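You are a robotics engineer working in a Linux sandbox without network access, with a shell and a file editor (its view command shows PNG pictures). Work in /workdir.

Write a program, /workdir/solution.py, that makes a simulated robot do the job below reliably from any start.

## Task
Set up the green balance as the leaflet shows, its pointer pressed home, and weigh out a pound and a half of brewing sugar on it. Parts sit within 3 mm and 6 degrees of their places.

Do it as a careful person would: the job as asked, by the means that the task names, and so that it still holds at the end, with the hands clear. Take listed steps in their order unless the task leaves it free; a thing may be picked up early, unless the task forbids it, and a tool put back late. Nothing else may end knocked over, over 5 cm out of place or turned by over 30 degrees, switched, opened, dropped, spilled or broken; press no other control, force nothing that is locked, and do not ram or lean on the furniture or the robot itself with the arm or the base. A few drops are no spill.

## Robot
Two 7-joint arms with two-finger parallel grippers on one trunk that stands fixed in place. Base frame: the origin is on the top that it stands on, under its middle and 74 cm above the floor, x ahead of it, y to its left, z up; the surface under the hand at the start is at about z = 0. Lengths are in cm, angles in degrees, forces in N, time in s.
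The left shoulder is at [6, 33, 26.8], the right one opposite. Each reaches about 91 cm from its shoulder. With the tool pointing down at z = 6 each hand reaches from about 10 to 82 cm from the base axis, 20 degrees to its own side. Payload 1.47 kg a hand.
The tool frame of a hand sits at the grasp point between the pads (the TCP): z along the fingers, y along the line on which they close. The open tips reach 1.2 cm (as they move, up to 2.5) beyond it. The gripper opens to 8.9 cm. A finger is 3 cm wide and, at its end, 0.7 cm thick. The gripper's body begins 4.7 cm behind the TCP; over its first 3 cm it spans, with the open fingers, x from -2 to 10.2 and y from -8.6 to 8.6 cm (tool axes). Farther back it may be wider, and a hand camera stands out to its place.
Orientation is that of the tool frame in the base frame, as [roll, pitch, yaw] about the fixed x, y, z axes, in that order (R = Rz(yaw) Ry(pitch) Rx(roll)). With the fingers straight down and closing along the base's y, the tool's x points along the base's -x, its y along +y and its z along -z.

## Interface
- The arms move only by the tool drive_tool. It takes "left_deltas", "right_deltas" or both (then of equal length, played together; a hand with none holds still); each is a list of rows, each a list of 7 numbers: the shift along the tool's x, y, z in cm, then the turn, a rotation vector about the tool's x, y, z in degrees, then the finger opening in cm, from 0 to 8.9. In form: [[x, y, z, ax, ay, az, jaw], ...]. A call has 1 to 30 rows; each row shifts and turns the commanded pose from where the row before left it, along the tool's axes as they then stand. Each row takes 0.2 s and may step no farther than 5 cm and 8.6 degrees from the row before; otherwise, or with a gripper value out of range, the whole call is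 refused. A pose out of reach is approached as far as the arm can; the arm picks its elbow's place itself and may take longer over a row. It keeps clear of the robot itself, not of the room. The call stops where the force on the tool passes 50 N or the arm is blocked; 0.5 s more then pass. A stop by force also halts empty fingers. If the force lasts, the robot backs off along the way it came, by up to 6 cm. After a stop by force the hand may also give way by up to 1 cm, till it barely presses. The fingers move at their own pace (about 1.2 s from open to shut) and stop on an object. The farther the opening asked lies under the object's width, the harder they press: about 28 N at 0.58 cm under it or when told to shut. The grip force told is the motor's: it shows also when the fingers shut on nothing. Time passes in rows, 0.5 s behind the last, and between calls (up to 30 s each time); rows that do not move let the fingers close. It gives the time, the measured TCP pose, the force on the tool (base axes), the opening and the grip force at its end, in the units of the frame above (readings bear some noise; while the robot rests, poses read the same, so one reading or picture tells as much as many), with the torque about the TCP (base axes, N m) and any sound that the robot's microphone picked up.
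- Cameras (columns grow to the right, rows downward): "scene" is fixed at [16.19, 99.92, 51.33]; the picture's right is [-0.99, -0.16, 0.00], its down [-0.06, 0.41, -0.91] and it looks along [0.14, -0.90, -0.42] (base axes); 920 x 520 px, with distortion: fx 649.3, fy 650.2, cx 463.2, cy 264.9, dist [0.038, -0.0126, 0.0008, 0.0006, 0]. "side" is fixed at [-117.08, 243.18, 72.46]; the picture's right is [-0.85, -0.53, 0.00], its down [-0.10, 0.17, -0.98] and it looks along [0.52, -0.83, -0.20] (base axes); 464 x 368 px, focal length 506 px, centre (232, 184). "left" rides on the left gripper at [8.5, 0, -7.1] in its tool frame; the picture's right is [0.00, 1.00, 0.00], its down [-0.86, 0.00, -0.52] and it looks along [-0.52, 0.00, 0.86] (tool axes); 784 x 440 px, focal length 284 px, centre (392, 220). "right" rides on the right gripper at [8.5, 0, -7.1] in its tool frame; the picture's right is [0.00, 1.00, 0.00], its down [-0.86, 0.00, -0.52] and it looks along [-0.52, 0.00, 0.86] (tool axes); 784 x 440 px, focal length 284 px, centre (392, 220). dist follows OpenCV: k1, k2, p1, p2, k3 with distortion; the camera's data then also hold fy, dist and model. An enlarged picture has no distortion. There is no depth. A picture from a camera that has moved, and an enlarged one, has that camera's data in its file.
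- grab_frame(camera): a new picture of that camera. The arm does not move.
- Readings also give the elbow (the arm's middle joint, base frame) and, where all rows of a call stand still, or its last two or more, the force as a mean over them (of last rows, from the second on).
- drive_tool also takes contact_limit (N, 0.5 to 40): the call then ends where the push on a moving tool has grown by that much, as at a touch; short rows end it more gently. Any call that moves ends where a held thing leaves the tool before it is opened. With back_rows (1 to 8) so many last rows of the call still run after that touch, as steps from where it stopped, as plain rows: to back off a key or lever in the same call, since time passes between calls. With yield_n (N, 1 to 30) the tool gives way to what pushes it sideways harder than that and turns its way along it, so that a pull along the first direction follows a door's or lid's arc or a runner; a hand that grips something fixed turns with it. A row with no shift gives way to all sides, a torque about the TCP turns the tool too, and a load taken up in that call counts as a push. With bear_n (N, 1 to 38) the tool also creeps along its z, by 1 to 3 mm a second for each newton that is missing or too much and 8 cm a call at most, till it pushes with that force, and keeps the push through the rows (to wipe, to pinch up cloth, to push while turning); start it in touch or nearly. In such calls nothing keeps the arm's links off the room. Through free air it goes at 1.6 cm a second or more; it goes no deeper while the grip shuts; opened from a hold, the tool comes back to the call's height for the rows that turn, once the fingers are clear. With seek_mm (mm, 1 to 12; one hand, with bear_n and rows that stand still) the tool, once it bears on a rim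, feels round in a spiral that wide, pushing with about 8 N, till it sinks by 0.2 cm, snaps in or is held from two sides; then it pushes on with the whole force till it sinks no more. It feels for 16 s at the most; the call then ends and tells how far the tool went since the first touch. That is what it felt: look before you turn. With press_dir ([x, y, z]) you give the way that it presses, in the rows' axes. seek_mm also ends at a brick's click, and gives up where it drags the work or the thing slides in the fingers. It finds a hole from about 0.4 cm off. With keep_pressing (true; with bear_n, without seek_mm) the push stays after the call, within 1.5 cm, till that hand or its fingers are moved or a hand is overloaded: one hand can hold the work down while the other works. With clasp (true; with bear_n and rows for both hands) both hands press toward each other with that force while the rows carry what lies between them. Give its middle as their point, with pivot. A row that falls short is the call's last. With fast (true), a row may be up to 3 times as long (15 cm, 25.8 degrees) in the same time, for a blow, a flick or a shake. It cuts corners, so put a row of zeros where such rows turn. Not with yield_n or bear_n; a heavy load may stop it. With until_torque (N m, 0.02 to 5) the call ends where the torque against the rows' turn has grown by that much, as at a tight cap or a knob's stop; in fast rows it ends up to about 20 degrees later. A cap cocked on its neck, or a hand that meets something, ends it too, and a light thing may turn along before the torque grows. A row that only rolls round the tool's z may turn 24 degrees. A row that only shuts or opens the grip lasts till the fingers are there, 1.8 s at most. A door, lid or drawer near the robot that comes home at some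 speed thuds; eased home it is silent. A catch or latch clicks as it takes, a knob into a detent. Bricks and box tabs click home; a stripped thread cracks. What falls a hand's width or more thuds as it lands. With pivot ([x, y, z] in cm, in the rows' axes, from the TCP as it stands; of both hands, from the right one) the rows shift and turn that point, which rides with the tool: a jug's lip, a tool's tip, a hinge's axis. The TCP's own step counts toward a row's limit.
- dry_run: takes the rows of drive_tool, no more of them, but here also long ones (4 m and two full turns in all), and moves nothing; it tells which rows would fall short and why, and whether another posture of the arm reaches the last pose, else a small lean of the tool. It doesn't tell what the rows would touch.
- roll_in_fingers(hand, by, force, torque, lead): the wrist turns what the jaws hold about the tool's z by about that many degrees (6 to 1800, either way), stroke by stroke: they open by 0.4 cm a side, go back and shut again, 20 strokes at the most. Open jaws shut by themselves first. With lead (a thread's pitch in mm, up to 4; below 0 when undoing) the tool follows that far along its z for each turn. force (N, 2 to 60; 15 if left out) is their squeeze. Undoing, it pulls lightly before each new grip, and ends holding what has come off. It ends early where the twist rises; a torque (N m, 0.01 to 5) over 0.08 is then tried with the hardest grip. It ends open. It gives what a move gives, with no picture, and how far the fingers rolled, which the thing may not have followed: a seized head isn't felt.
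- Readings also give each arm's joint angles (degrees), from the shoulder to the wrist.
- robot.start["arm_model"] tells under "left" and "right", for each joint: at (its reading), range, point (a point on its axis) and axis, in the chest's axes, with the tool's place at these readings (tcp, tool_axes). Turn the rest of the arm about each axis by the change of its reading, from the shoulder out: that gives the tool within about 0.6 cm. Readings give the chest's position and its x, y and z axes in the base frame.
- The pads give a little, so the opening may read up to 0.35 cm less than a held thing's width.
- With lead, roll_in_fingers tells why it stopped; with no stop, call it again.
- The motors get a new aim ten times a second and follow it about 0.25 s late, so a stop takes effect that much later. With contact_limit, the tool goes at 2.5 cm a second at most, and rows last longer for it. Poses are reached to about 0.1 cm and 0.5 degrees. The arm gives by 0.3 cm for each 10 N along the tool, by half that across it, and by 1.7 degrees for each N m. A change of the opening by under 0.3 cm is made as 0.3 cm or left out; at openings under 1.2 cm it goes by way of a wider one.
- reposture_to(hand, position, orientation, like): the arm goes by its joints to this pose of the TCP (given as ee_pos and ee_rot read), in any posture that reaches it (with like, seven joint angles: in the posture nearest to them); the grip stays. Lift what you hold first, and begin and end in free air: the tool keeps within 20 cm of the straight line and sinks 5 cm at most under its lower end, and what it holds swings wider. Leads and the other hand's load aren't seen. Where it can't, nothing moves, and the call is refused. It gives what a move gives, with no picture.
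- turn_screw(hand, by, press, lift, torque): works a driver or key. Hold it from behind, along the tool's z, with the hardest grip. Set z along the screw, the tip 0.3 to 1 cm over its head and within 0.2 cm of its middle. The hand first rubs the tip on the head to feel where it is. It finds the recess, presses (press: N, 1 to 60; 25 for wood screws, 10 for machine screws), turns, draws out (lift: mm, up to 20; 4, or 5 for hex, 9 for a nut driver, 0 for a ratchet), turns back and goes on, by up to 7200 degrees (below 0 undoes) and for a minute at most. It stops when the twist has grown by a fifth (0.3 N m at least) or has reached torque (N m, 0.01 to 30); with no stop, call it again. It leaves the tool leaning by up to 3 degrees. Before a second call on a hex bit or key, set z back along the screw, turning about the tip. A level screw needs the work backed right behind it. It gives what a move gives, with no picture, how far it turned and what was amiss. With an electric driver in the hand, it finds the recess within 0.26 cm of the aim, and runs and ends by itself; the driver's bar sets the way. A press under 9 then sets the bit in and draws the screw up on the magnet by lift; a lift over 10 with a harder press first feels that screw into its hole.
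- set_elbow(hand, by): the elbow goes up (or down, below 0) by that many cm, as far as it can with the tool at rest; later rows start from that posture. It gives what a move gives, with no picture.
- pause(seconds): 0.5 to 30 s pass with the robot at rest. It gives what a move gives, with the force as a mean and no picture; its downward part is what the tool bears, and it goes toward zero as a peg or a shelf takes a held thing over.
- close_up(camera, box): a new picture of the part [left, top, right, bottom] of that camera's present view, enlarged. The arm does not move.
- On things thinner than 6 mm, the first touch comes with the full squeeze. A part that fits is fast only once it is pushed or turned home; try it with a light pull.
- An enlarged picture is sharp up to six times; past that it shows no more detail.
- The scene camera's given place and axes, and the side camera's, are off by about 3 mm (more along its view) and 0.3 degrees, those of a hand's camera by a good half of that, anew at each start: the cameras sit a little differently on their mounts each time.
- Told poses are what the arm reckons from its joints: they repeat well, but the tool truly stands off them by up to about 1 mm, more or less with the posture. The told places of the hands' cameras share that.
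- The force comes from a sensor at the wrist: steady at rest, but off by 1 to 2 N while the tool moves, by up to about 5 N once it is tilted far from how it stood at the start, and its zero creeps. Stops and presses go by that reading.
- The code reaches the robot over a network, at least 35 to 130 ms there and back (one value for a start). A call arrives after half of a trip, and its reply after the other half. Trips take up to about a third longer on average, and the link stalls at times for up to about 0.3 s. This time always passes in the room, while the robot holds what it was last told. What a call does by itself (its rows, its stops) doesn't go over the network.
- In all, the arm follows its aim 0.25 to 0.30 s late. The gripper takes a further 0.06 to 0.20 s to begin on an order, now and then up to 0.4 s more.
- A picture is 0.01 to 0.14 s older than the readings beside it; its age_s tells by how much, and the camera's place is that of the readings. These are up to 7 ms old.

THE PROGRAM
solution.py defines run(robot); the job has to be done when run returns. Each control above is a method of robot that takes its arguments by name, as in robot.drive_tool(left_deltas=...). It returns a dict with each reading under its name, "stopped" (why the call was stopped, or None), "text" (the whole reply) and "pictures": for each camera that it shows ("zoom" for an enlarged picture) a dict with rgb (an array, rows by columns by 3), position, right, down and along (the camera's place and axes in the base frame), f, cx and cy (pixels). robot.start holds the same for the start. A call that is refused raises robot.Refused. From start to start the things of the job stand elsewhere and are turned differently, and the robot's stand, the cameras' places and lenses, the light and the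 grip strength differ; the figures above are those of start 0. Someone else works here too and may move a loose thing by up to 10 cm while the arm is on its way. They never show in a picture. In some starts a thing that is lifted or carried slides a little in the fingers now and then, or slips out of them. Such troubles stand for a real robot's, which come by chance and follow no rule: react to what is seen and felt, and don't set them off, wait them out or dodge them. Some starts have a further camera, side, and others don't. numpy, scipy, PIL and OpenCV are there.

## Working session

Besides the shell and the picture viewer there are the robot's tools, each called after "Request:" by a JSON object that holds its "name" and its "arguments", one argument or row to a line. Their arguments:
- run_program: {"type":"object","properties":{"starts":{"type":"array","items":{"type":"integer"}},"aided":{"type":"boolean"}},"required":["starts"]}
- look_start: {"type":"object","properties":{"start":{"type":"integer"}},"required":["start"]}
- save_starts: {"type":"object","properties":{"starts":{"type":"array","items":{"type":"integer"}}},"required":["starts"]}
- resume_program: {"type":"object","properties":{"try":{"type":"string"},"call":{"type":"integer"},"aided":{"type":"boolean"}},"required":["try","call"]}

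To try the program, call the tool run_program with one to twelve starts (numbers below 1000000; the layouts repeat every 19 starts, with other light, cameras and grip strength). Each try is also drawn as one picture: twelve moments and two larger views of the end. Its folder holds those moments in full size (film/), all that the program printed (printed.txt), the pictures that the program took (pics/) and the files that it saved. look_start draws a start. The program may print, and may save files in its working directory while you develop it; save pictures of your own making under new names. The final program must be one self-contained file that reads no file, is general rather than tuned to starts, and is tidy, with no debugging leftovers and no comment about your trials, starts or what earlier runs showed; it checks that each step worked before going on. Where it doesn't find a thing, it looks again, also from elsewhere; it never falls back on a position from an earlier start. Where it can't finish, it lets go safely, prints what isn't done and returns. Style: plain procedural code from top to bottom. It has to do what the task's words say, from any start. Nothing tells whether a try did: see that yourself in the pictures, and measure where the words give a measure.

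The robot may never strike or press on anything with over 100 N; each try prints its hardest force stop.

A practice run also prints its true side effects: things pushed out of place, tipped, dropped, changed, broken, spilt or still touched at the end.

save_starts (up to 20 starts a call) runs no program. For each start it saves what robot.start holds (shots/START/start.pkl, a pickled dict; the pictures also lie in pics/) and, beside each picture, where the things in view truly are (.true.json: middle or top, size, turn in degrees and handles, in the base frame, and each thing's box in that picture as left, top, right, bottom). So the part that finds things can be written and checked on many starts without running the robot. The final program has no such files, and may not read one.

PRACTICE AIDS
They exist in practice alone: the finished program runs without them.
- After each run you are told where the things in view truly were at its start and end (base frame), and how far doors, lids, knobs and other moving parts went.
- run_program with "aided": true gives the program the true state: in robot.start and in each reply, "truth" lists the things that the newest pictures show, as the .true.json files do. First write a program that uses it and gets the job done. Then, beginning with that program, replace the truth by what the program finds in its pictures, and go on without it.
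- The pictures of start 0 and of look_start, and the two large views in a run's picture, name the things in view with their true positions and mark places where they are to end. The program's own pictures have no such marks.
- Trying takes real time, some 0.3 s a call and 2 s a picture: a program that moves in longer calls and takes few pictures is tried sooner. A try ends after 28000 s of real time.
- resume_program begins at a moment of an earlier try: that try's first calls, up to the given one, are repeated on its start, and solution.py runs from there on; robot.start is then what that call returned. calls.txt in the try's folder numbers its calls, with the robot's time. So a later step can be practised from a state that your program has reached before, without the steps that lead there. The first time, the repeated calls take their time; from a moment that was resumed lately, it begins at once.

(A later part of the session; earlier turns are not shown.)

```bash
cd /workdir && wc -l src/*.py && cat src/h_steps.py
```

```text
  149 src/a_geom.py
  206 src/b_things.py
  143 src/c_vision.py
  206 src/d_search.py
  228 src/e_motion.py
  192 src/f_look.py
  253 src/g_plan.py
  326 src/h_steps.py
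 1703 total
# ---------------------------------------------------------------------------------------------
# Handling a part
# ---------------------------------------------------------------------------------------------

def holding(state, plan):
    return (abs(state.reading[plan.hand + "_width"] - plan.width - 0.15) < 0.42
            and state.reading[plan.hand + "_gripper_force"] > 5)


def let_go(state, hand):
    width = max(state.opening[hand] + SQUEEZE, state.reading[hand + "_width"])
    set_jaws(state, hand, width + RELEASE)
    rise(state, hand, 6)


def reach_in(state, plan):
    """Takes the hand along its way in. A touch just short of the pick will do, and becomes the
    pick; gives whether the hand is there."""
    hand = plan.hand
    touched = (move(state, hand, shifted(plan.pick, plan.way_in))
               or move(state, hand, plan.pick, 0.4, 5))
    if apart(tool(state, hand), plan.pick)[0] > 0.5:
        return False
    if touched:
        plan.pick = shifted(tool(state, hand), 0.15 * unit(plan.way_in))
        move(state, hand, plan.pick, touch=15)
    return True


def pick_up(state, part, plan):
    """Takes the part as planned and lifts it clear; gives whether it is in the hand."""
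    hand = plan.hand
    stand_aside(state, OTHER[hand])
    if travel(state, hand, shifted(plan.pick, plan.way_in + 2 * Z), plan.opening):
        return False
    view = picture(state, hand, part.last_seen, part.kind.size.max() + 6)
    pose, support = fit(part.kind.shape, part.pose, [view], bodies(state, part),
                        (0.15, 0.15, 0, 0, 0, 3))
    if support < 0.2 or length(carried(pose, part.kind.middle) - part.last_seen) > 0.6:
        return False
    plan.pick = pose @ inverse(plan.hold)
    if reach_in(state, plan):
        plan.hold = inverse(plan.pick) @ pose
        set_jaws(state, hand, plan.width - SQUEEZE)
        for shift in (0.5 * Z, plan.way_up):
            if not holding(state, plan) or move(state, hand, shifted(plan.pick, shift), 0.4, 15):
                break
        else:
            part.pose = None
            tip_beam(state, tilt_with(state))
            return True
        set_jaws(state, hand, plan.opening)
    move(state, hand, shifted(plan.pick, plan.way_in), touch=15)
    return False


def measure_hold(state, part, plan):
    """Sees with both cameras how the part sits in the fingers, and keeps that in the plan."""
    shape, hand_pose = part.kind.shape, tool(state, plan.hand)
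    expected = hand_pose @ plan.hold
    target = carried(expected, part.kind.middle) - 2 * Z
    views = [picture(state, hand, target, part.kind.size.max() + 8) for hand in SIDES]
    for view in views:
        register(state, view, bodies(state)[1:] + [placed(shape, expected)])
    spread = np.array([0.3, 0.05, 0.3, 1, 6, 1])
    pose, support = best_fit(shape, expected, views, bodies(state), spread, hand_pose[:3, :3])
    if support > 0.2:
        plan.hold = inverse(hand_pose) @ pose


def nearest_goal(part, plan, hand_pose):
    """The plan's goal, for a round part turned about its axis as the part is now."""
    if part.kind.turns is not ROUND:
        return plan.goal
    angle = bearing((inverse(plan.goal) @ hand_pose @ plan.hold)[:, 0])
    return plan.goal @ frame(axes=turn(angle * Z))


def lower(state, plan, place):
    """Lowers the hand to the place, slowly where the part enters its seat, and gives way where
    it rubs; gives how far above the place it got."""
    hand, depth = plan.hand, plan.depth
    for height, step in ((depth + 1.5, 0.5), (depth + 0.3, 0.25)):
        if move(state, hand, shifted(place, height * Z), step, 4):
            return height
    for _ in range(4):
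        path = [tool(state, hand)]
        for height, step in ((max(depth - 0.6, 0), 0.1), (0.3, 0.3), (-0.05, 0.1)):
            if path[-1][2, 3] > place[2, 3] + height:
                path += line(at_height(place, path[-1][2, 3]), shifted(place, height * Z), step)
        stopped = drive(state, hand, path[1:], contact_limit=4)
        short = tool(state, hand)[2, 3] - place[2, 3]
        if not stopped or not holding(state, plan) or short < 0.3 or short > depth - 0.4:
            break
        place = shifted(place, 0.06 * unit(np.array(state.reading[hand + "_force"]) * [1, 1, 0]))
    return short


def put_down(state, part, plan):
    """Carries the held part to the plan's goal, feels round for the way in if it has to, and
    leaves the part there once it is in; gives whether it did."""
    hand = plan.hand
    hover = shifted(plan.goal @ inverse(plan.hold), plan.approach + (plan.depth + 2) * Z)
    travel(state, hand, hover, load=loaded_hand(part, plan))
    for offset in np.vstack([0 * X, ring(0.12, 0, 6), 0 * X, ring(0.24, 0, 8)]):
        part.last_seen = carried(tool(state, hand) @ plan.hold, part.kind.middle)
        if not holding(state, plan):
            part.last_seen[2] = 4
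            break
        if not offset.any():
            measure_hold(state, part, plan)
        place = shifted(nearest_goal(part, plan, tool(state, hand)), offset) @ inverse(plan.hold)
        short = lower(state, plan, place)
        if short < plan.slack * plan.depth and holding(state, plan):
            note(part, tool(state, hand) @ plan.hold)
            let_go(state, hand)
            return True
        rise(state, hand, plan.depth + 2 - short)
    return False


def shift_part(state, part, plan):
    """Carries out a planned move; gives whether the part got to the goal. If it didn't, the hand
    puts back what it still holds, and that grasp is noted as a poor one."""
    origin = part.pose
    if pick_up(state, part, plan):
        if put_down(state, part, plan):
            return True
        plan.goal, plan.depth, plan.slack, plan.approach = origin, 0.6, np.inf, 0 * X
        if not (holding(state, plan) and put_down(state, part, plan)):
            let_go(state, plan.hand)
    state.poor_picks.append(plan.pick)
    return False


def nudge(state, plan):
    """Carries out a planned push."""
    hand = plan.hand
    stand_aside(state, OTHER[hand])
    if not travel(state, hand, shifted(plan.pick, plan.way_in + 2 * Z), 0.4):
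        if reach_in(state, plan):
            move(state, hand, plan.goal @ plan.pick, 0.4, 8)
            move(state, hand, plan.pick, touch=15)
        move(state, hand, shifted(plan.pick, plan.way_in), touch=15)


def press_home(state, part):
    """Presses on the shoulder of the pointer's hub, harder each time; gives whether it was heard
    to snap home, or else bore the hardest press."""
    hand = nearer_hand(state, part.last_seen)
    shoulder = carried(seat_pose(state, part), (2 + tip(0.8)) * Z)
    over = min((frame(shoulder + 0.6 * Z, state.balance[:3, :3] @ turn(yaw * Z) @ DOWN)
                for yaw in (0, 180)), key=lambda pose: strain(hand, pose))
    home = False
    if not (travel(state, hand, shifted(over, 6 * Z), 2.5) or move(state, hand, over, 0.4, 4)):
        set_jaws(state, hand, 0.8)
        for force in (12, 20, 28, 38, 38):
            play(state, hand, [frame()] * 11, bear_n=force)
            home = "snap" in str(state.reading.get("heard"))
            if home:
                break
        else:
            home = (state.reading[hand + "_force"][2] > 35
                    and abs(tool(state, hand)[2, 3] - shoulder[2] + 0.3) < 0.4)
        rise(state, hand, 0.6)
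        set_jaws(state, hand, 2.5)
    rise(state, hand, 6)
    return home


# ---------------------------------------------------------------------------------------------
# Checking the balance
# ---------------------------------------------------------------------------------------------

def seat_error(state, part):
    """Measures the part in its seat; gives how far it is off, as a share of what is allowed."""
    seat = seat_pose(state, part)
    middle = carried(seat, part.kind.middle)
    views = views_around(state, middle, 22)
    for view in views:
        register(state, view, bodies(state)[1:])
    pose, support = best_fit(part.kind.shape, seat, views, bodies(state, part),
                             (0.3, 0.3, 0.2, 3, 3, 6))
    note(part, pose if support > 0.25 else None)
    if part.pose is None:
        return np.inf
    shift = part.last_seen - middle
    angle = length(swing(pose[:3, 2], Z)) if part.kind.turns is ROUND else apart(pose, seat)[1]
    return max(length(shift[:2]), shift[2] / 2, angle / 20) / part.seat.play


def check_seat(state, part):
    """Sees whether the part, which was left at its seat, sits in it; a push fit is pressed home."""
    part.seated, part.pose = True, seat_pose(state, part)
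    tip_beam(state, tilt_with(state))
    part.seated = (seat_error(state, part) < 1 + 0.1 * part.tries
                   and (not part.seat.push_fit or press_home(state, part)))


def review(state):
    """After a mishap, sees how the beam stands and whether the pan and its load are in place."""
    views = views_around(state, carried(state.balance, 9 * Z), 24)
    loose = [thing for thing in state.things if not thing.seated]
    supports = {}
    for tilt in (-1, -0.5, 0, 0.5, 1):
        tip_beam(state, tilt)
        supports[tilt] = fit(joined(bodies(state, *loose)), frame(), views, [],
                             (0.05, 0.05, 0.02, 0, 0, 0), 0.12)[1]
    tip_beam(state, max(supports, key=supports.get))
    for part in state.things[::-1]:
        if part.seated and part.seat.place[1] < 0:
            part.seated = seat_error(state, part) < 1.5


# ---------------------------------------------------------------------------------------------
# The job
# ---------------------------------------------------------------------------------------------

TRIES = 14


def take_handiest(state, part):
    """Of like parts, lets this one stand for one astray on the balance, or the most upright."""
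    alike = [other for other in state.things
             if other.kind is part.kind and not other.seated and other.pose is not None]
    other = max(alike, default=part,
                key=lambda other: (other.last_seen[2] > 9, round(other.pose[2, 2], 1)))
    part.pose, other.pose = other.pose, part.pose
    part.last_seen, other.last_seen = other.last_seen, part.last_seen


def at_seat(state, part):
    return (part.last_seen is not None
            and length((part.last_seen - seat_pose(state, part)[:3, 3])[:2]) < 3 * part.seat.play)


def seat_part(state, part, plan):
    """Carries out a planned move to the part's seat, and follows the beam down as it tips."""
    lifted = (plan.goal - seat_pose(state, part))[2, 3] > 0.1
    before, after = tilt_with(state), tilt_with(state, part)
    plan.goal = shifted(plan.goal, seat_rise(part, (before if lifted else after) - state.tilt))
    plan.depth = part.seat.mouth + seat_rise(part, before)[2] - plan.goal[2, 3]
    plan.slack, plan.approach = part.seat.slack, state.balance[:3, :3] @ part.seat.approach
    if shift_part(state, part, plan) or (part.pose is None and at_seat(state, part)):
        check_seat(state, part)


def work_on(state, part):
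    """Takes the part to its seat if that is easy, or else to where it will be. A part that can't
    be taken at all is pushed into the open, or a neighbour is moved out of its way."""
    check_neighbours(state, part)
    plan = plan_move(state, part, part.pose, seat_goals(state, part), HARD)
    relay = None if plan and plan.cost < EASY else plan_relay(state, part)
    if relay and (not plan or relay.cost < plan.cost - 3):
        shift_part(state, part, relay)
    elif plan:
        seat_part(state, part, plan)
    else:
        push = plan_nudge(state, part)
        other, clearing = (None, None) if push and part.tries % 3 else plan_clearing(state, part)
        if clearing:
            shift_part(state, other, clearing)
        elif push:
            nudge(state, push)


def assemble(state):
    """Seats the parts in the leaflet's order; gives what went wrong, or None."""
    while parts := [part for part in state.things if part.seat and not part.seated]:
        part = parts[0]
        part.tries += 1
        if part.tries > TRIES:
            return f"the {part.name} could not be set home"
        for other in parts:
            if other.pose is None and other.last_seen is not None:
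                locate(state, other)
        take_handiest(state, part)
        if not locate(state, part):
            return f"the {part.name} was not found"
        work_on(state, part)
        if not part.seated and (part.pose is None or at_seat(state, part)):
            review(state)
    return None


def do_job(state):
    """Looks over the bench, works through the leaflet and reads the pointer; gives what went
    wrong, or None."""
    if not find_balance(state):
        return "the balance was not found"
    views = calibrate(state, "right") + calibrate(state, "left")
    find_walls(state, views)
    find_missing(state, views)
    if any(thing.pose is None for thing in state.things):
        find_missing(state, views + overview(state, "left", True) + overview(state, "right", True))
    trouble = assemble(state)
    pointer = next(part for part in state.things if part.seat.push_fit)
    if not trouble and (seat_error(state, pointer) > 1
                        or abs((inverse(state.balance) @ pointer.pose)[1, 2]) > 0.04):
        return "the pointer does not stand at zero"
    return trouble


def set_down_anywhere(state, hand):
    """Lowers what the hand still holds until it touches, and lets go of it."""
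    if state.reading[hand + "_gripper_force"] > 5:
        move(state, hand, at_height(tool(state, hand), 0), touch=4)
        let_go(state, hand)


def run(robot):
    state = SimpleNamespace(robot=robot, reading=robot.start, things=kit(), balance=None, room=None,
                            tilt=0, poor_picks=[], random=np.random.default_rng(0), white={},
                            opening={hand: OPEN for hand in SIDES},
                            mount={hand: frame() for hand in SIDES},
                            skew={hand: np.zeros(3) for hand in SIDES})
    try:
        trouble = do_job(state)
    except robot.Refused as refusal:
        trouble = f"a call was refused ({refusal})"
    for hand in SIDES if state.room else ():
        set_down_anywhere(state, hand)
        stand_aside(state, hand)
    left = ", ".join(part.name for part in state.things if part.seat and not part.seated)
    print(f"Not done: {trouble}. Still to be put in place: {left or 'nothing'}." if trouble
          else "The balance is set up and the sugar weighed out.")
```

```bash
cd /workdir && cat src/a_geom.py src/b_things.py
```

```text
"""Sets up the green kitchen balance and weighs out a pound and a half of brewing sugar.

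Lengths are in cm, angles in degrees and forces in N; a pose is a 4 x 4 matrix. Every thing is a
set of convex solids, which serves both to fit it to pictures and to keep the hands off it.
"""
import heapq
import itertools
from functools import lru_cache
from types import SimpleNamespace

import cv2
import numpy as np
from scipy import ndimage, optimize
from scipy.spatial import ConvexHull
from scipy.spatial.transform import Rotation

X, Y, Z = np.eye(3)
inverse = np.linalg.inv
length = np.linalg.norm


# ---------------------------------------------------------------------------------------------
# Poses and shapes
# ---------------------------------------------------------------------------------------------

def unit(vectors):
    return vectors / np.maximum(length(vectors, axis=-1, keepdims=True), 1e-9)


def wrap(angle):
    return (angle + 180) % 360 - 180


def bearing(vector):
    return np.degrees(np.arctan2(vector[..., 1], vector[..., 0]))


def turn(vector):
    return Rotation.from_rotvec(vector, degrees=True).as_matrix()


def turn_of(matrix):
    return Rotation.from_matrix(matrix).as_rotvec(degrees=True)


def swing(start, end):
    """The shortest turn, as a rotation vector, from one direction to another."""
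    axis = np.cross(start, end)
    return unit(axis + 1e-8 * X) * np.degrees(np.arctan2(length(axis), start @ end))


def frame(place=(0, 0, 0), axes=np.eye(3)):
    pose = np.eye(4)
    pose[:3, :3], pose[:3, 3] = axes, place
    return pose


def carried(pose, points):
    return np.asarray(points, float) @ pose[:3, :3].T + pose[:3, 3]


def shifted(pose, shift):
    return frame(shift) @ pose


def turned(pose, vector, pivot):
    axes = turn(vector)
    return frame(pivot - axes @ pivot, axes) @ pose


def apart(first, second):
    """The distance and the angle between two poses."""
    step = inverse(first) @ second
    return length(step[:3, 3]), length(turn_of(step[:3, :3]))


def corners(xs, ys, zs):
    return np.array(list(itertools.product(xs, ys, zs)), float)


def ring(radius, z, count=32):
    angles = np.arange(count) * 2 * np.pi / count
    radius /= np.cos(np.pi / count)
    return np.c_[radius * np.cos(angles), radius * np.sin(angles), np.full(count, z)]


def solid(colour, *point_sets, spacing=0.4):
    """The convex hull of the points: its planes, and points along its edges with their faces."""
    hull = ConvexHull(np.vstack(point_sets))
    normals = hull.equations[:, :3]
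    points, tangents, faces = [], [], []
    for face, (triangle, neighbours) in enumerate(zip(hull.simplices, hull.neighbors)):
        for index, other in enumerate(neighbours):
            if face < other and normals[face] @ normals[other] < 0.9999:
                start, end = hull.points[np.delete(triangle, index)]
                count = int(np.ceil(length(end - start) / spacing))
                points += [start + (end - start) * (k + 0.5) / count for k in range(count)]
                tangents += [(end - start) / count] * count
                faces += [normals[[face, other]]] * count
    planes = np.unique(hull.equations.round(6) + 0.0, axis=0)
    return SimpleNamespace(points=np.array(points), tangents=np.array(tangents),
                           faces=np.array(faces), colours=np.full(len(points), colour),
                           planes=planes, counts=np.array([len(planes)]))


def box(colour, xs, ys, zs, spacing=0.4):
    return solid(colour, corners(xs, ys, zs), spacing=spacing)


def vessel(shape, floor):
    """An open vessel keeps all its edges, but only its floor is solid."""
    shape.planes[shape.planes[:, 2].argmax(), 3] = -floor
    return shape


def joined(shapes):
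    return SimpleNamespace(**{key: np.concatenate([getattr(shape, key) for shape in shapes])
                              for key in vars(shapes[0])})


def placed(shape, pose):
    axes = pose[:3, :3].T
    return SimpleNamespace(points=carried(pose, shape.points), tangents=shape.tangents @ axes,
                           faces=shape.faces @ axes, colours=shape.colours,
                           planes=shape.planes @ inverse(pose), counts=shape.counts)


def per_solid(operation, values, shape):
    ends = np.cumsum(shape.counts).tolist()
    return np.array([operation.reduce(values[start:end]) for start, end in zip([0] + ends, ends)])


def distances(points, shape):
    """How far each point lies outside the shape; below zero inside it."""
    heights = shape.planes[:, :3] @ points.T + shape.planes[:, 3:]
    return per_solid(np.maximum, heights, shape).min(axis=0)


def hidden(eye, points, shape):
    """Which points the shape hides from the eye."""
    near = (shape.planes[:, :3] @ eye + shape.planes[:, 3])[:, None]
    far = shape.planes[:, :3] @ points.T + shape.planes[:, 3:]
    crossing = np.abs(near) / (np.abs(near - far) + 1e-9)
    enters = np.where(near > 0, np.where(far < 0, crossing, np.inf), 0)
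    leaves = np.where((near <= 0) & (far > 0), crossing, 1)
    enters, leaves = per_solid(np.maximum, enters, shape), per_solid(np.minimum, leaves, shape)
    return ((enters > 0.03) & (leaves > enters + 0.002)).any(axis=0)


# ---------------------------------------------------------------------------------------------
# The hand
# ---------------------------------------------------------------------------------------------

SIDES = {"left": 1, "right": -1}
OTHER = {"left": "right", "right": "left"}
SHOULDERS = {hand: np.array([6.0, 33.0 * side, 26.8]) for hand, side in SIDES.items()}
DOWN = np.diag([-1.0, 1.0, -1.0])
OPEN = 8.9
CAMERA = frame([8.5, 0, -7.1], turn(-31.17 * Y) @ turn(90 * Z))
FOCAL, PICTURE = 283.6, np.array([784, 440])


def tip(opening):
    """How far the finger tips reach beyond the TCP."""
    return np.sqrt(5.5 ** 2 - (opening / 2 - 0.9) ** 2) - 2.98


@lru_cache(maxsize=None)
def hand_shape(opening):
    end, inner = tip(opening), opening / 2
    joint_y = np.interp(opening, [0, 3, 6, OPEN], [5.2, 6.6, 7.8, 8.7])
    joint_z = np.interp(opening, [0, 3, 6, OPEN], [-3.7, -4.5, -5.5, -6.8])
    solids = [solid("", corners([-2.5, 2.5], [-5.2, 5.2], [-4.6]),
                    corners([-3.8, 3.8], [-5.2, 5.2], [-15]), spacing=1.5),
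              box("", [-5.4, -3], [-2.5, 2.5], [-12, -8.5], 1.5),
              solid("", carried(CAMERA, corners([-1.4, 1.4], [-1.4, 1.4], [-2.9, -0.1])),
                    corners([3.7], [-1, 1], [-13.5, -11]), spacing=1.5),
              solid("", ring(4.5, -15, 8), ring(4.5, -30, 8), spacing=2)]
    for side in (-1, 1):
        pad = [side * inner, side * (inner + 0.7)]
        solids += [solid("", corners([-1.5, 1.5], pad, [end - 4.1, end - 0.15]),
                         corners([-1.35, 1.35], pad, [end])),
                   box("", [-0.75, 0.75], [side * inner, side * (inner + 1.3)],
                       [end - 4.5, end - 1], 0.8),
                   solid("", corners([-1.3, 1.3], [side * (inner + 0.3), side * (inner + 1.6)],
                                     [end - 3.8]),
                         corners([-0.7, 0.7], [side * joint_y], [joint_z + 0.4, joint_z - 1]),
                         corners([-1.3, 1.3], [side * 1.5], [-6]), spacing=0.8)]
    return joined(solids)


# ---------------------------------------------------------------------------------------------
# The kit. The balance's frame lies on the table under its pivot, with x towards the leaflet and
# y towards the spike; a part's frame lies in the middle of its foot.
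# ---------------------------------------------------------------------------------------------

BOARD_TOP = 0.9
ROUND = range(0, 360, 15)
BEAM_ARM, BEAM_SWING, PIVOT = 10.0, 4.0, 6.7 * Z
BOARD = box("", [-11, 21], [-40, 40], [-1, BOARD_TOP], 1)
LEAFLET = solid("", corners([22.2, 42], [-22.3, 22.3], [0, 0.4]),
                corners([40.3, 42], [-22.3, 22.3], [26.5]), spacing=1)
FRAME = joined([
    box("green", [-5, 5], [-13.5, 13.5], [BOARD_TOP, 2.7]),
    box("green", [2.25, 3.35], [-3.4, 3.4], [7.95, 9.6]),
    *(solid("green", corners(xs, [-3.2, 3.2], [2.7]), corners(xs, [-1.05, 1.05], [7.6]))
      for xs in ([1.3, 1.95], [-1.3, -1.95])),
    box("", [14.4, 15.6], [4.05, 10.95], [BOARD_TOP, 2.1]),
    box("", [14.7, 15.3], [-0.3, 0.3], [BOARD_TOP, 2.1])])
BEAM = joined([box("dark", [-1.1, 1.1], [-10.5, 10.5], [6.1, 7.3]),
               solid("", ring(0.3, 7.3, 8), ring(0.3, 8.6, 8))])
SPIKE = joined([solid("dark", ring(2.39, 8.55), ring(2.39, 8.9)),
                solid("", ring(0.5, 8.9, 8), ring(0.5, 14.7, 8))])
CRADLE = joined([box("dark", [-10.2, 10.2], [-1.2, 1.2], [8.55, 8.9]),
                 box("dark", [-1.2, 1.2], [-4.2, 4.2], [8.55, 8.9]),
                 *(box("dark", [9.8 * side, 10.2 * side], [-1.2, 1.2], [8.9, 10.2])
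                   for side in (-1, 1)),
                 *(box("dark", [-1.2, 1.2], [3.85 * side, 4.2 * side], [8.9, 10.2])
                   for side in (-1, 1))])


def balance_shape(tilt):
    """The balance with its beam level (0), or its spike's side down (1) or up (-1)."""
    arm = turn(-tilt * BEAM_SWING * X) @ (BEAM_ARM * Y)
    return joined([FRAME, placed(BEAM, turned(frame(), -tilt * BEAM_SWING * X, PIVOT)),
                   placed(SPIKE, frame(arm)), placed(CRADLE, frame(-arm))])


def grip(point, closing, width, bites, cost=0.0):
    """Where a part may be taken. The jaws close along `closing`; a bite tells how far their tips
    go past the point, and how far off the pads' middle it lies. Earlier bites are better."""
    return SimpleNamespace(point=np.array(point, float), closing=closing, width=width,
                           bites=bites, cost=cost)


def patch(points, normal, colour, share):
    """A stretch of a part's surface, and the share of it that has the colour."""
    return SimpleNamespace(points=points + 0.05 * normal, normal=normal, colour=colour, share=share)


def kind(shape, grips, turns=ROUND, rests=(Z, X), flips=(), patches=()):
    """A sort of part: the turns about its axis that change nothing, which of its directions may
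    point up at rest, and the flips that only its patches tell apart."""
    low, high = shape.points.min(axis=0), shape.points.max(axis=0)
    return SimpleNamespace(shape=shape, colour=shape.colours[0], middle=(low + high) / 2,
                           size=high - low, grips=grips, turns=turns, rests=rests, flips=flips,
                           patches=patches)


def spokes(step, span=180):
    return [turn(angle * Z) @ Y for angle in range(0, span, step)]


def disc(radii, z):
    return np.vstack([ring(radius, z, 48) for radius in radii])


def weight_kind(radius, height):
    bites = ((0.5, 0), (0.15, 0), (0.2, 0.6))
    return kind(solid("dark", ring(radius, 0), ring(radius, height)),
                [grip(height / 2 * Z, spoke, 2 * radius, bites) for spoke in spokes(15)],
                flips=[180 * Y])


def pack_kind(colour, height):
    patches = [patch(disc([1.6, 1.9], height), Z, colour, 0.0),
               patch(disc([1.6, 1.9], 0), -Z, colour, 1.0)]
    for side in spokes(90, 360):
        row = 2.55 * side + np.outer(np.linspace(-2.2, 2.2, 20), np.cross(Z, side))
        patches += [patch(row + 0.67 * height * Z, side, colour, 0.0),
                    patch(row + 0.33 * height * Z, side, colour, 0.8)]
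    grips = [grip(z * Z, spoke, 5.3, ((1.5, 0), (0.3, 0)), cost) for spoke in spokes(90)
             for z, cost in ((height - 2.2, 0), (height / 2 + 1, 0.1), (2.5, 1))]
    return kind(box(colour, [-2.55, 2.55], [-2.55, 2.55], [0, height]), grips, (0, 90, 180, 270),
                (Z, X, Y), [180 * Y], patches)


def plate_kind():
    quarters = [angle * X for angle in (0, 90, 180, 270)]
    patches = []
    for side in (-1, 1):
        scale = corners([0.2 * side], np.linspace(-2, 2, 60), np.linspace(3.2, 5.4, 16))
        for quarter, share in zip(quarters, (0.14, 0.07, 0.0, 0.07)):
            patches.append(patch(carried(turned(frame(), quarter, 2.9 * Z), scale), side * X,
                                 "print", share))
    grips = [grip((0, 0, 4.0), X, 0.4, ((1.2, 0), (0.2, 0))),
             grip((0, 0, 4.0), Y, 6.0, ((0.6, 0), (0.12, 0), (0, 1.0)), 1),
             *(grip(point, X, 0.4, ((0.8, 0), (0, 0)), 0.5)
               for point in ((0, 1.5, 3.8), (0, -1.5, 3.8), (0, 0, 1.6)))]
    return kind(box("cream", [-0.2, 0.2], [-3, 3], [0, 5.8]), grips, (0, 180), (X,), quarters[1:],
                patches)


def pointer_kind():
    hub = solid("red", ring(0.72, 0, 16), ring(0.72, 1.62, 16), ring(0.27, 2.12, 16), spacing=0.2)
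    needle = solid("red", ring(0.27, 2.12, 16), ring(0.08, 5.6, 16), spacing=0.2)
    bites = ((0.5, 0), (0.2, 0), (0.4, 0.9), (0.2, 0.6), (0.2, 0.9), (0, 0), (0, 0.3), (0, 0.6),
             (0, 0.8))
    grips = [grip(z * Z, turn(roll * Z) @ Y, width, bites, cost + abs(roll) / 30)
             for roll in (0, 10, -10, 20, -20, 45, -45, 90)
             for z, width, cost in ((0.85, 1.4, 0), (3.0, 0.45, 1), (3.9, 0.45, 1.5))]
    grips.append(grip(2.8 * Z, Z, 5.6, ((0.55, 0), (0.5, 0.8)), 3))
    return kind(joined([hub, needle]), grips, rests=(X,))


def dish_kind():
    bites = ((0.5, 0), (0.1, 0), (0.1, 0.6))
    return kind(vessel(solid("brass", ring(4.2, 0), ring(4.55, 0.65), ring(4.58, 1.7)), 0.4),
                [grip(4.31 * spoke + 1.1 * Z, spoke, 0.55, bites) for spoke in spokes(15, 360)],
                rests=(Z,), flips=[180 * Y])


def pan_kind():
    rounded = [ring(radius, z, 12) + corner for radius, z in ((0.2, 0), (0.6, 1), (0.6, 3))
               for corner in corners([-9, 9], [-3, 3], [0])]
    bites = ((0.7, 0), (0.2, 0))
    grips = [grip((x, 0, 2), Y, 7.4, bites, abs(x) / 3) for x in (-3.5, 0, 3.5)]
    grips += [grip((x, y, 2), Y, 0.4, bites, 2) for x in (-3.5, 0, 3.5) for y in (-3.5, 3.5)]
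    return kind(vessel(solid("brass", *rounded), 0.4), grips, (0, 180), (Z,), [180 * Y])


def seat_of(place, mouth, slack, pounds=0.0, play=0.25, lifts=(0,), approach=0 * X, push_fit=False):
    """A part's place on the level balance. The part comes in from `approach` beside it and goes
    straight down from the height `mouth`. It is let go one of the `lifts` above the place, or
    where it sticks with under the share `slack` of its way to go; it may end `play` off."""
    return SimpleNamespace(place=np.array(place), mouth=mouth, slack=slack, pounds=pounds,
                           play=play, lifts=lifts, approach=np.array(approach), push_fit=push_fit)


def thing_of(name, sort, seat=None):
    return SimpleNamespace(name=name, kind=sort, seat=seat, pose=None, last_seen=None,
                           seated=False, tries=0)


def kit():
    """The parts in the leaflet's order, then the things that are to stay where they are."""
    pack = pack_kind("orange", 11.8)
    return [
        thing_of("scale plate", plate_kind(), seat_of((2.8, 0, 8.4), 9.6, 0.5)),
        thing_of("pointer", pointer_kind(),
                 seat_of((0, 0, 7.35), 8.6, 0.5, lifts=(0.2, 0.6, 0.8), push_fit=True)),
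        thing_of("weight dish", dish_kind(),
                 seat_of((0, BEAM_ARM, 8.9), 14.7, 0.6, 0.4, 0.3, lifts=(0, 0.35, 0.7))),
        thing_of("pan", pan_kind(), seat_of((0, -BEAM_ARM, 8.9), 10.2, 0.2, 0.4)),
        thing_of("one-pound weight", weight_kind(2.9, 2.5),
                 seat_of((0, BEAM_ARM, 9.3), 14.7, 0.3, 1.0, 0.4)),
        thing_of("half-pound weight", weight_kind(2.3, 2.0),
                 seat_of((0, BEAM_ARM, 11.8), 14.7, 0.4, 0.5, 0.4)),
        *(thing_of(f"{count} pack of brewing sugar", pack,
                   seat_of((x, -BEAM_ARM, 9.3), 11.9, 0.4, 0.5, 0.8, approach=(-1, -7.5, 0)))
          for count, x in (("first", 6), ("second", 0), ("third", -6))),
        thing_of("quarter-pound weight", weight_kind(1.8, 1.7)),
        thing_of("pack of granulated sugar", pack_kind("blue", 9.6))]
```

```bash
cd /workdir && cat src/c_vision.py src/d_search.py
```

```text
# ---------------------------------------------------------------------------------------------
# Pictures
# ---------------------------------------------------------------------------------------------

def ramp(values, start, end):
    return np.clip((values - start) / (end - start), 0, 1)


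def colour_maps(rgb):
    """For each colour of the kit, how much every pixel of a white-balanced picture has it."""
    red, green, blue = np.log(rgb + 8).transpose(2, 0, 1)
    warm, yellow, light = red - green, green - blue, rgb.max(axis=2)
    light = light / np.percentile(rgb[::4, ::4, 1], 65)
    golden = ramp(0.12 + 0.25 * yellow - warm, -0.03, 0.03)
    wooden = cv2.dilate(ramp(warm, 0.115, 0.15), np.ones((4, 4)))
    paper = cv2.morphologyEx(light, cv2.MORPH_CLOSE, np.ones((11, 11)))
    return {"print": ramp(light / (paper + 0.01), 0.9, 0.75),
            "green": ramp(-warm, 0.03, 0.12) * ramp(yellow, -0.06, 0) * ramp(yellow, 0.45, 0.3),
            "red": ramp(warm - 1.5 * np.abs(yellow), 0.1, 0.4),
            "blue": ramp(-yellow, 0.1, 0.25),
            "brass": ramp(yellow - np.maximum(warm, 0), 0.24, 0.45) * golden,
            "orange": ramp(warm, 0.24, 0.36) * ramp(yellow - 0.7 * warm, -0.05, 0.05) * (1 - golden),
            "cream": ramp(warm + yellow, 0.07, 0.15) * ramp(warm, -0.04, 0) * (1 - wooden)
            * ramp(yellow, 0.5, 0.35) * ramp(light, 0.5, 0.7),
            "dark": ramp(light, 0.9, 0.5) * ramp(np.hypot(warm, yellow), 0.4, 0.12)}


def view_of(picture, white, mount):
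    """A picture with its colours mapped and its camera's pose corrected by the mount's error."""
    told = frame(picture["position"], np.c_[picture["right"], picture["down"], picture["along"]])
    rgb = cv2.GaussianBlur((picture["rgb"] / white).astype(np.float32), (0, 0), 0.7)
    return SimpleNamespace(told=told, pose=told @ mount, focal=picture["f"], rgb=rgb,
                           centre=np.array([picture["cx"], picture["cy"]]) - 0.5,
                           maps=colour_maps(rgb), hands=[])


def pixels(view, points):
    local = (points - view.pose[:3, 3]) @ view.pose[:3, :3]
    return view.centre + view.focal * local[..., :2] / np.maximum(local[..., 2:], 0.01)


def in_frame(view, points):
    where = pixels(view, points)
    return ((where > 2) & (where < PICTURE - 3)).all(axis=-1)


def sampled(view, image, points):
    """The image's values where the points show."""
    where = pixels(view, points).reshape(-1, 2).astype(np.float32)
    rows = np.resize(where, (len(where) // 4096 + 1, min(len(where) + 1, 4096), 2))
    values = cv2.remap(image, rows, None, cv2.INTER_LINEAR).reshape(-1, *image.shape[2:])
    return values[:len(where)].reshape(*points.shape[:-1], *image.shape[2:])


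def visible(view, points, blockers):
    return in_frame(view, points) & ~hidden(view.pose[:3, 3], points,
                                            joined(blockers + view.hands))


def probes(view, shape, blockers, scale):
    """Short lines across the shape's visible edges, and how strongly an edge shows along each."""
    rays = shape.points - view.pose[:3, 3]
    facing = np.einsum("nfk,nk->nf", shape.faces, rays) < 0
    outline = facing[:, 0] != facing[:, 1]
    crease = facing.all(axis=1) & (shape.faces.prod(axis=1).sum(axis=1) < 0.5) & (scale < 0.1)
    chosen = np.flatnonzero((outline | crease) & (shape.colours != ""))
    points, rays = shape.points[chosen], rays[chosen]
    across = np.cross(shape.tangents[chosen], unit(rays))
    normals = unit(across) * np.sign((across * shape.faces[chosen].sum(axis=1)).sum(axis=1))[:, None]
    pixel = max(np.mean(rays @ view.pose[:3, 2]), 1) / view.focal
    scale = max(scale, 0.8 * pixel)
    clear = ~hidden(view.pose[:3, 3], points, shape)
    for side in (-1, 1):
        clear &= visible(view, points + (side * normals - 2 * unit(rays)) * (0.12 + scale / 2),
                         blockers)
    chosen, points, normals = chosen[clear], points[clear], normals[clear]
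    offsets = np.linspace(-3, 3, 31) * scale
    step = max(0.2 * scale, 1.2 * pixel)
    lines = points[:, None] + normals[:, None] * offsets[:, None]
    reach = normals[:, None] * step
    contrast = length(sampled(view, view.rgb, lines + reach)
                      - sampled(view, view.rgb, lines - reach), axis=-1)
    gate = np.zeros_like(contrast)
    for colour in set(shape.colours[chosen]):
        own = shape.colours[chosen] == colour
        inside, outside = (sampled(view, view.maps[colour], lines[own] + side * 1.7 * reach[own])
                           for side in (-1, 1))
        gate[own] = np.maximum(ramp(inside - outside, 0.03, 0.35) * outline[chosen[own], None],
                               0.25 * inside * (scale < 0.1))
    gate *= in_frame(view, lines + 2 * reach) & in_frame(view, lines - 2 * reach)
    peaks = contrast == ndimage.maximum_filter1d(contrast, 3, mode="constant", cval=np.inf)
    strengths = peaks * gate * contrast ** 2 / (contrast ** 2 + 12 ** 2)
    return SimpleNamespace(points=points, normals=normals, offsets=offsets, scale=scale,
                           strengths=strengths, outline=outline[chosen],
                           lengths=length(across[clear], axis=1), noise=np.hypot(0.04, scale / 2))


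def fit(shape, pose, views, blockers, spread, start=0.4, axes=np.eye(3), camera_spread=(0,) * 6):
    """Fits the shape's edges to the views and gives its pose and the share of its outline found.

    The spreads tell how far the pose (along and about the axes) and the views' camera may be off;
    the camera's correction is made in the views themselves.
    """
    spreads = np.r_[spread, camera_spread] * np.tile(np.repeat([1, np.pi / 180], 3), 2)
    total = np.zeros(12)
    scales = [scale for scale in (0.8, 0.6, 0.4, 0.3, 0.2, 0.12, 0.07, 0.05) if scale <= start]
    for scale in scales:
        body = placed(shape, pose)
        pivot = body.points.mean(axis=0)
        lines = [probes(view, body, blockers, scale) for view in views]
        slopes = [np.c_[line.normals @ axes, np.cross(line.points - pivot, line.normals) @ axes,
                        -line.normals @ view.pose[:3, :3],
                        np.cross(view.pose[:3, 3] - line.points, line.normals) @ view.pose[:3, :3]]
                  * spreads for view, line in zip(views, lines)]
        step = np.zeros(12)
        for _ in range(5):
            matrix, vector, found, expected = np.eye(12), -total, 0.0, 1.0
            for line, slope in zip(lines, slopes):
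                misses = (line.offsets - (slope @ step)[:, None]) / line.scale
                pulls = line.strengths * np.exp(-misses ** 2 / 2) + 1e-9
                targets = pulls @ line.offsets / pulls.sum(axis=1)
                sure = pulls.max(axis=1)
                weights = sure * line.lengths / line.noise ** 2
                matrix += slope.T @ (slope * weights[:, None])
                vector = vector + slope.T @ (weights * targets)
                near = line.strengths * np.exp(-(misses * line.scale / (0.1 + line.scale / 2)) ** 2)
                found += near.max(axis=1) @ (line.lengths * line.outline)
                expected += line.lengths @ line.outline
            step = np.linalg.solve(matrix, vector)
        total += step
        step = step * spreads
        pose = shifted(turned(pose, np.degrees(axes @ step[3:6]), pivot), axes @ step[:3])
        for view in views:
            view.pose = view.pose @ frame(step[6:9], turn(np.degrees(step[9:])))
    return pose, found / max(expected, 0.75 * min(len(views), 3) * np.ptp(shape.points, axis=0).sum())


def best_fit(shape, pose, views, blockers, spread, axes=np.eye(3)):
    """The fit next to the expected pose, unless one farther off is clearly better."""
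    near, far = (fit(shape, pose, views, blockers, spread, start, axes) for start in (0.2, 0.8))
    return far if far[1] > near[1] + 0.03 else near


# ---------------------------------------------------------------------------------------------
# Finding things in pictures
# ---------------------------------------------------------------------------------------------

FOUND, LIKELY, SURE = 0.3, 0.5, 0.75


def among(thing, things):
    return any(thing is other for other in things)


def bodies(state, *but):
    """The balance and the things whose places are known, as they stand."""
    return [placed(balance_shape(state.tilt), state.balance)] + [
        placed(thing.kind.shape, thing.pose) for thing in state.things
        if thing.pose is not None and not among(thing, but)]


def tilt_with(state, *more):
    """Which way the seated parts, and these as well, tip the beam."""
    loads = [thing.seat.pounds * thing.seat.place[1] for thing in state.things
             if thing.seated or among(thing, more)]
    return int(np.sign(round(sum(loads), 3)))


def seat_rise(part, tilt):
    return -tilt * part.seat.place[1] * np.sin(np.radians(BEAM_SWING)) * Z


def seat_pose(state, part):
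    return state.balance @ frame(part.seat.place + seat_rise(part, state.tilt))


def tip_beam(state, tilt):
    """Notes the beam's tilt; the seated parts go with it."""
    for part in state.things:
        if part.seated:
            part.pose = shifted(part.pose, seat_rise(part, tilt - state.tilt))
    state.tilt = tilt


def ground(state, points):
    """The height of the board or the table under the points."""
    local = carried(inverse(state.balance), points) * [1, 1, 0]
    return BOARD_TOP * (distances(local, BOARD) < 0)


def rolled_up(sort, pose):
    """A round part's pose, turned about its axis so that its y lies level."""
    return pose @ frame(axes=turn(bearing(pose[2]) * Z)) if sort.turns is ROUND else pose


def laid_flat(state, sort, pose):
    """The nearest pose in which the part lies flat on the board or the table."""
    pose, middle = rolled_up(sort, pose), carried(pose, sort.middle)
    up = max([*sort.rests, *-np.array(sort.rests)], key=lambda up: pose[2, :3] @ up)
    level = turned(pose, swing(pose[:3, :3] @ up, Z), middle)
    drop = carried(level, sort.shape.points)[:, 2].min() - ground(state, middle[None])[0]
    return shifted(level, -drop * Z)


def footing(state, thing, pose):
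    """How well the thing could stay in the pose: 1 where it is held up on all sides, less where it
    would tip, and 0 in mid-air or inside another thing."""
    body, middle = placed(thing.kind.shape, pose), carried(pose, thing.kind.middle)
    others = joined(bodies(state, thing) + [placed(joined([BOARD, LEAFLET]), state.balance)])
    points = np.vstack([body.points, (body.points + middle) / 2])
    own = np.minimum(distances(points, others), points[:, 2])
    gaps = np.r_[own, distances(others.points, body)]
    if gaps.min() > 0.6 or (own < -0.6).mean() > 0.02:
        return 0.0
    contacts = np.vstack([points, others.points])[gaps < gaps.min() + 0.4] - middle
    overhang = (contacts @ np.transpose(spokes(30, 360))).min(axis=0).max()
    return 1 - 0.3 * ramp(overhang, 0, 1)


def refined(state, thing, pose, views):
    """Fits the thing to the views, once freely and once lying flat, which is the likelier."""
    sort, blockers = thing.kind, bodies(state, thing)
    free, support = best_fit(sort.shape, pose, views, blockers, (1, 1, 0.6, 10, 10, 20))
    flat, backing = fit(sort.shape, laid_flat(state, sort, free), views, blockers, (1, 1, 0, 0, 0, 20))
    return [SimpleNamespace(pose=pose, flat=pose is flat,
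                            score=(share > FOUND) * share * odds * footing(state, thing, pose))
            for pose, share, odds in ((rolled_up(sort, free), support, 1), (flat, backing, 1.35))]


def coloured_points(state, thing, views):
    """Points in free space that have the thing's colour in most views that show them."""
    grid = np.mgrid[-28:41:0.7, -62:52:0.7, 0.4:18:0.7].reshape(3, -1).T
    points = carried(state.balance, grid)
    votes = np.array([sampled(view, cv2.dilate(view.maps[thing.kind.colour], np.ones((3, 3))), points)
                      > 0.5 for view in views])
    framed = np.array([in_frame(view, points) for view in views])
    chosen = np.flatnonzero(votes.sum(axis=0) >= np.maximum(2, 0.4 * framed.sum(axis=0)))
    known = bodies(state, thing) + [placed(BOARD, state.balance), state.room]
    kept = []
    for batch in np.array_split(chosen, len(chosen) // 3000 + 1):
        batch = batch[distances(points[batch], joined(known)) > 0.1]
        seen = np.array([visible(view, points[batch], known) for view in views])
        if thing.kind.colour == "cream":
            for view, row in zip(views, seen):
                eye = view.pose[:3, 3]
                behind = eye + (points[batch] - eye) * eye[2] / (eye[2] - points[batch, 2:])
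                row &= ~hidden(eye, behind, state.room)
        count = (seen & votes[:, batch]).sum(axis=0)
        kept.append(points[batch[count >= np.maximum(2, 0.7 * seen.sum(axis=0))]])
    return np.vstack(kept)


def unexplained(state, thing, view):
    """The map of the thing's colour, less where known things of that colour show."""
    grid = np.mgrid[1.5:PICTURE[1]:4, 1.5:PICTURE[0]:4][::-1].transpose(1, 2, 0)
    rays = np.dstack([(grid - view.centre) / view.focal, np.ones(grid.shape[:2])]).reshape(-1, 3)
    far, known = carried(view.pose, 200 * rays), np.zeros(len(rays), np.float32)
    for body in bodies(state, thing):
        if thing.kind.colour in body.colours:
            known += hidden(view.pose[:3, 3], far, body)
    known = cv2.resize(known.reshape(grid.shape[:2]), tuple(PICTURE))
    return view.maps[thing.kind.colour] * (known == 0)


def cover(sort, views, maps, middles, axes, margin):
    """For many poses at once: how much more of the part's colour shows inside its outline than
    at a margin outside."""
    picks = np.linspace(0, len(sort.shape.points) - 1, 90).astype(int)
    edge, faces = sort.shape.points[picks] - sort.middle, sort.shape.faces[picks]
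    inner = edge * np.resize([0.9, 0.8, 0.5], (90, 1))
    outer = edge + np.resize([margin, margin / 2], (90, 1)) * unit(faces.sum(axis=1))
    inner, outer = (middles[:, None] + points @ axes.transpose(0, 2, 1) for points in (inner, outer))
    gains, counts, totals = 0.0, 0, 0
    for view, own in zip(views, maps):
        eyes = np.einsum("nk,nkj->nj", view.pose[:3, 3] - middles, axes)
        facing = [eyes @ faces[:, side].T > (faces[:, side] * edge).sum(axis=1) for side in (0, 1)]
        outline = facing[0] != facing[1]
        framed = outline & in_frame(view, outer)
        inside = sampled(view, (own + view.maps[sort.colour]) / 2, inner)
        gains = gains + ((inside - sampled(view, own, outer)) * framed).sum(axis=1)
        counts, totals = counts + framed.sum(axis=1), totals + outline.sum(axis=1)
    return gains / np.maximum(counts, 2.5 * totals / len(views) + 1)


def guesses(state, thing, points, views, maps, up):
    """Likely poses among the points, best first: at rest with `up` upward, or anyhow if None."""
    sort, known, random, count = thing.kind, joined(bodies(state, thing)), state.random, 2000
    cells = np.unique(points // 5, axis=0, return_inverse=True)[1].ravel()
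    odds = 1 / np.bincount(cells)[cells] ** 0.7
    middles = points[random.choice(len(points), count, p=odds / odds.sum())]
    if up is None:
        axes, free = Rotation.random(count, random).as_matrix(), np.ones(3)
    else:
        axes, free = turn(np.outer(random.uniform(0, 360, count), Z)) @ turn(swing(up, Z)), Z
    for wobble, modes in ((1.0, 16), (1.2, 10), (1.0, 8), (0.7, 6), (0.5, 5), (0.35, 4), (0.2, 4)):
        middles = middles + random.normal(0, 0.6 * wobble, middles.shape)
        axes = turn(random.normal(0, 14 * wobble, middles.shape) * free) @ axes
        if up is not None:
            resting = ground(state, middles) + sort.size @ up / 2
            middles[:, 2] = np.where(middles[:, 2] < resting + 1.3, resting, middles[:, 2])
        scores = cover(sort, views, maps, middles, axes, 0.5 + wobble)
        scores -= distances(middles, known) < 0.2 * sort.size.min()
        left, groups = np.argsort(-scores), []
        while len(left) and len(groups) < modes:
            near = length(middles[left] - middles[left[0]], axis=1) < 4
            groups.append(np.resize(left[near][:8], 120))
            left = left[~near]
        best = [(scores[group[0]], frame(middles[group[0]], axes[group[0]]) @ frame(-sort.middle))
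                for group in groups]
        middles, axes = middles[np.concatenate(groups)], axes[np.concatenate(groups)]
    return [pose for score, pose in best if score > max(0.15, 0.6 * best[0][0])]


def right_way_up(state, thing, pose, views):
    """Of the poses with the same outline, the one whose print agrees with the views."""
    options = [pose] + [pose @ turned(frame(), flip, thing.kind.middle) for flip in thing.kind.flips]
    errors = np.zeros(len(options))
    for (index, option), area, view in itertools.product(enumerate(options), thing.kind.patches, views):
        points = carried(option, area.points)
        facing = unit(view.pose[:3, 3] - points[0]) @ option[:3, :3] @ area.normal
        seen = visible(view, points, bodies(state, thing)) if facing > 0.55 else np.zeros(1)
        if seen.mean() > 0.6:
            share = sampled(view, view.maps[area.colour], points[seen]).mean()
            errors[index] += (share - area.share) ** 2 * facing * view.focal
    return options[np.argmin(errors - [0.01 * option[2, 2] for option in options])]


def search(state, thing, views, hints=()):
    """Looks for the thing at the hinted poses and, unless it is surely there, all over the views;
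    gives the best fit, whose pose is None if there is none."""
    def best_of(fits, poses):
        return max(fits + [result for pose in poses for result in refined(state, thing, pose, views)],
                   key=lambda result: result.score)

    best = best_of([SimpleNamespace(pose=None, flat=True, score=0.0)], hints)
    if best.score < SURE:
        points = coloured_points(state, thing, views)
        maps = [unexplained(state, thing, view) for view in views]
        for up in (Z, X, None, None):
            if len(points) and best.score < SURE:
                best = best_of([best], guesses(state, thing, points, views, maps, up))
    if not best.flat:
        middle = carried(best.pose, thing.kind.middle)
        best = best_of([best], [turned(best.pose, 12 * axis, middle) for axis in spokes(60, 360)])
    if best.pose is not None:
        best.pose = right_way_up(state, thing, best.pose, views)
    return best
```

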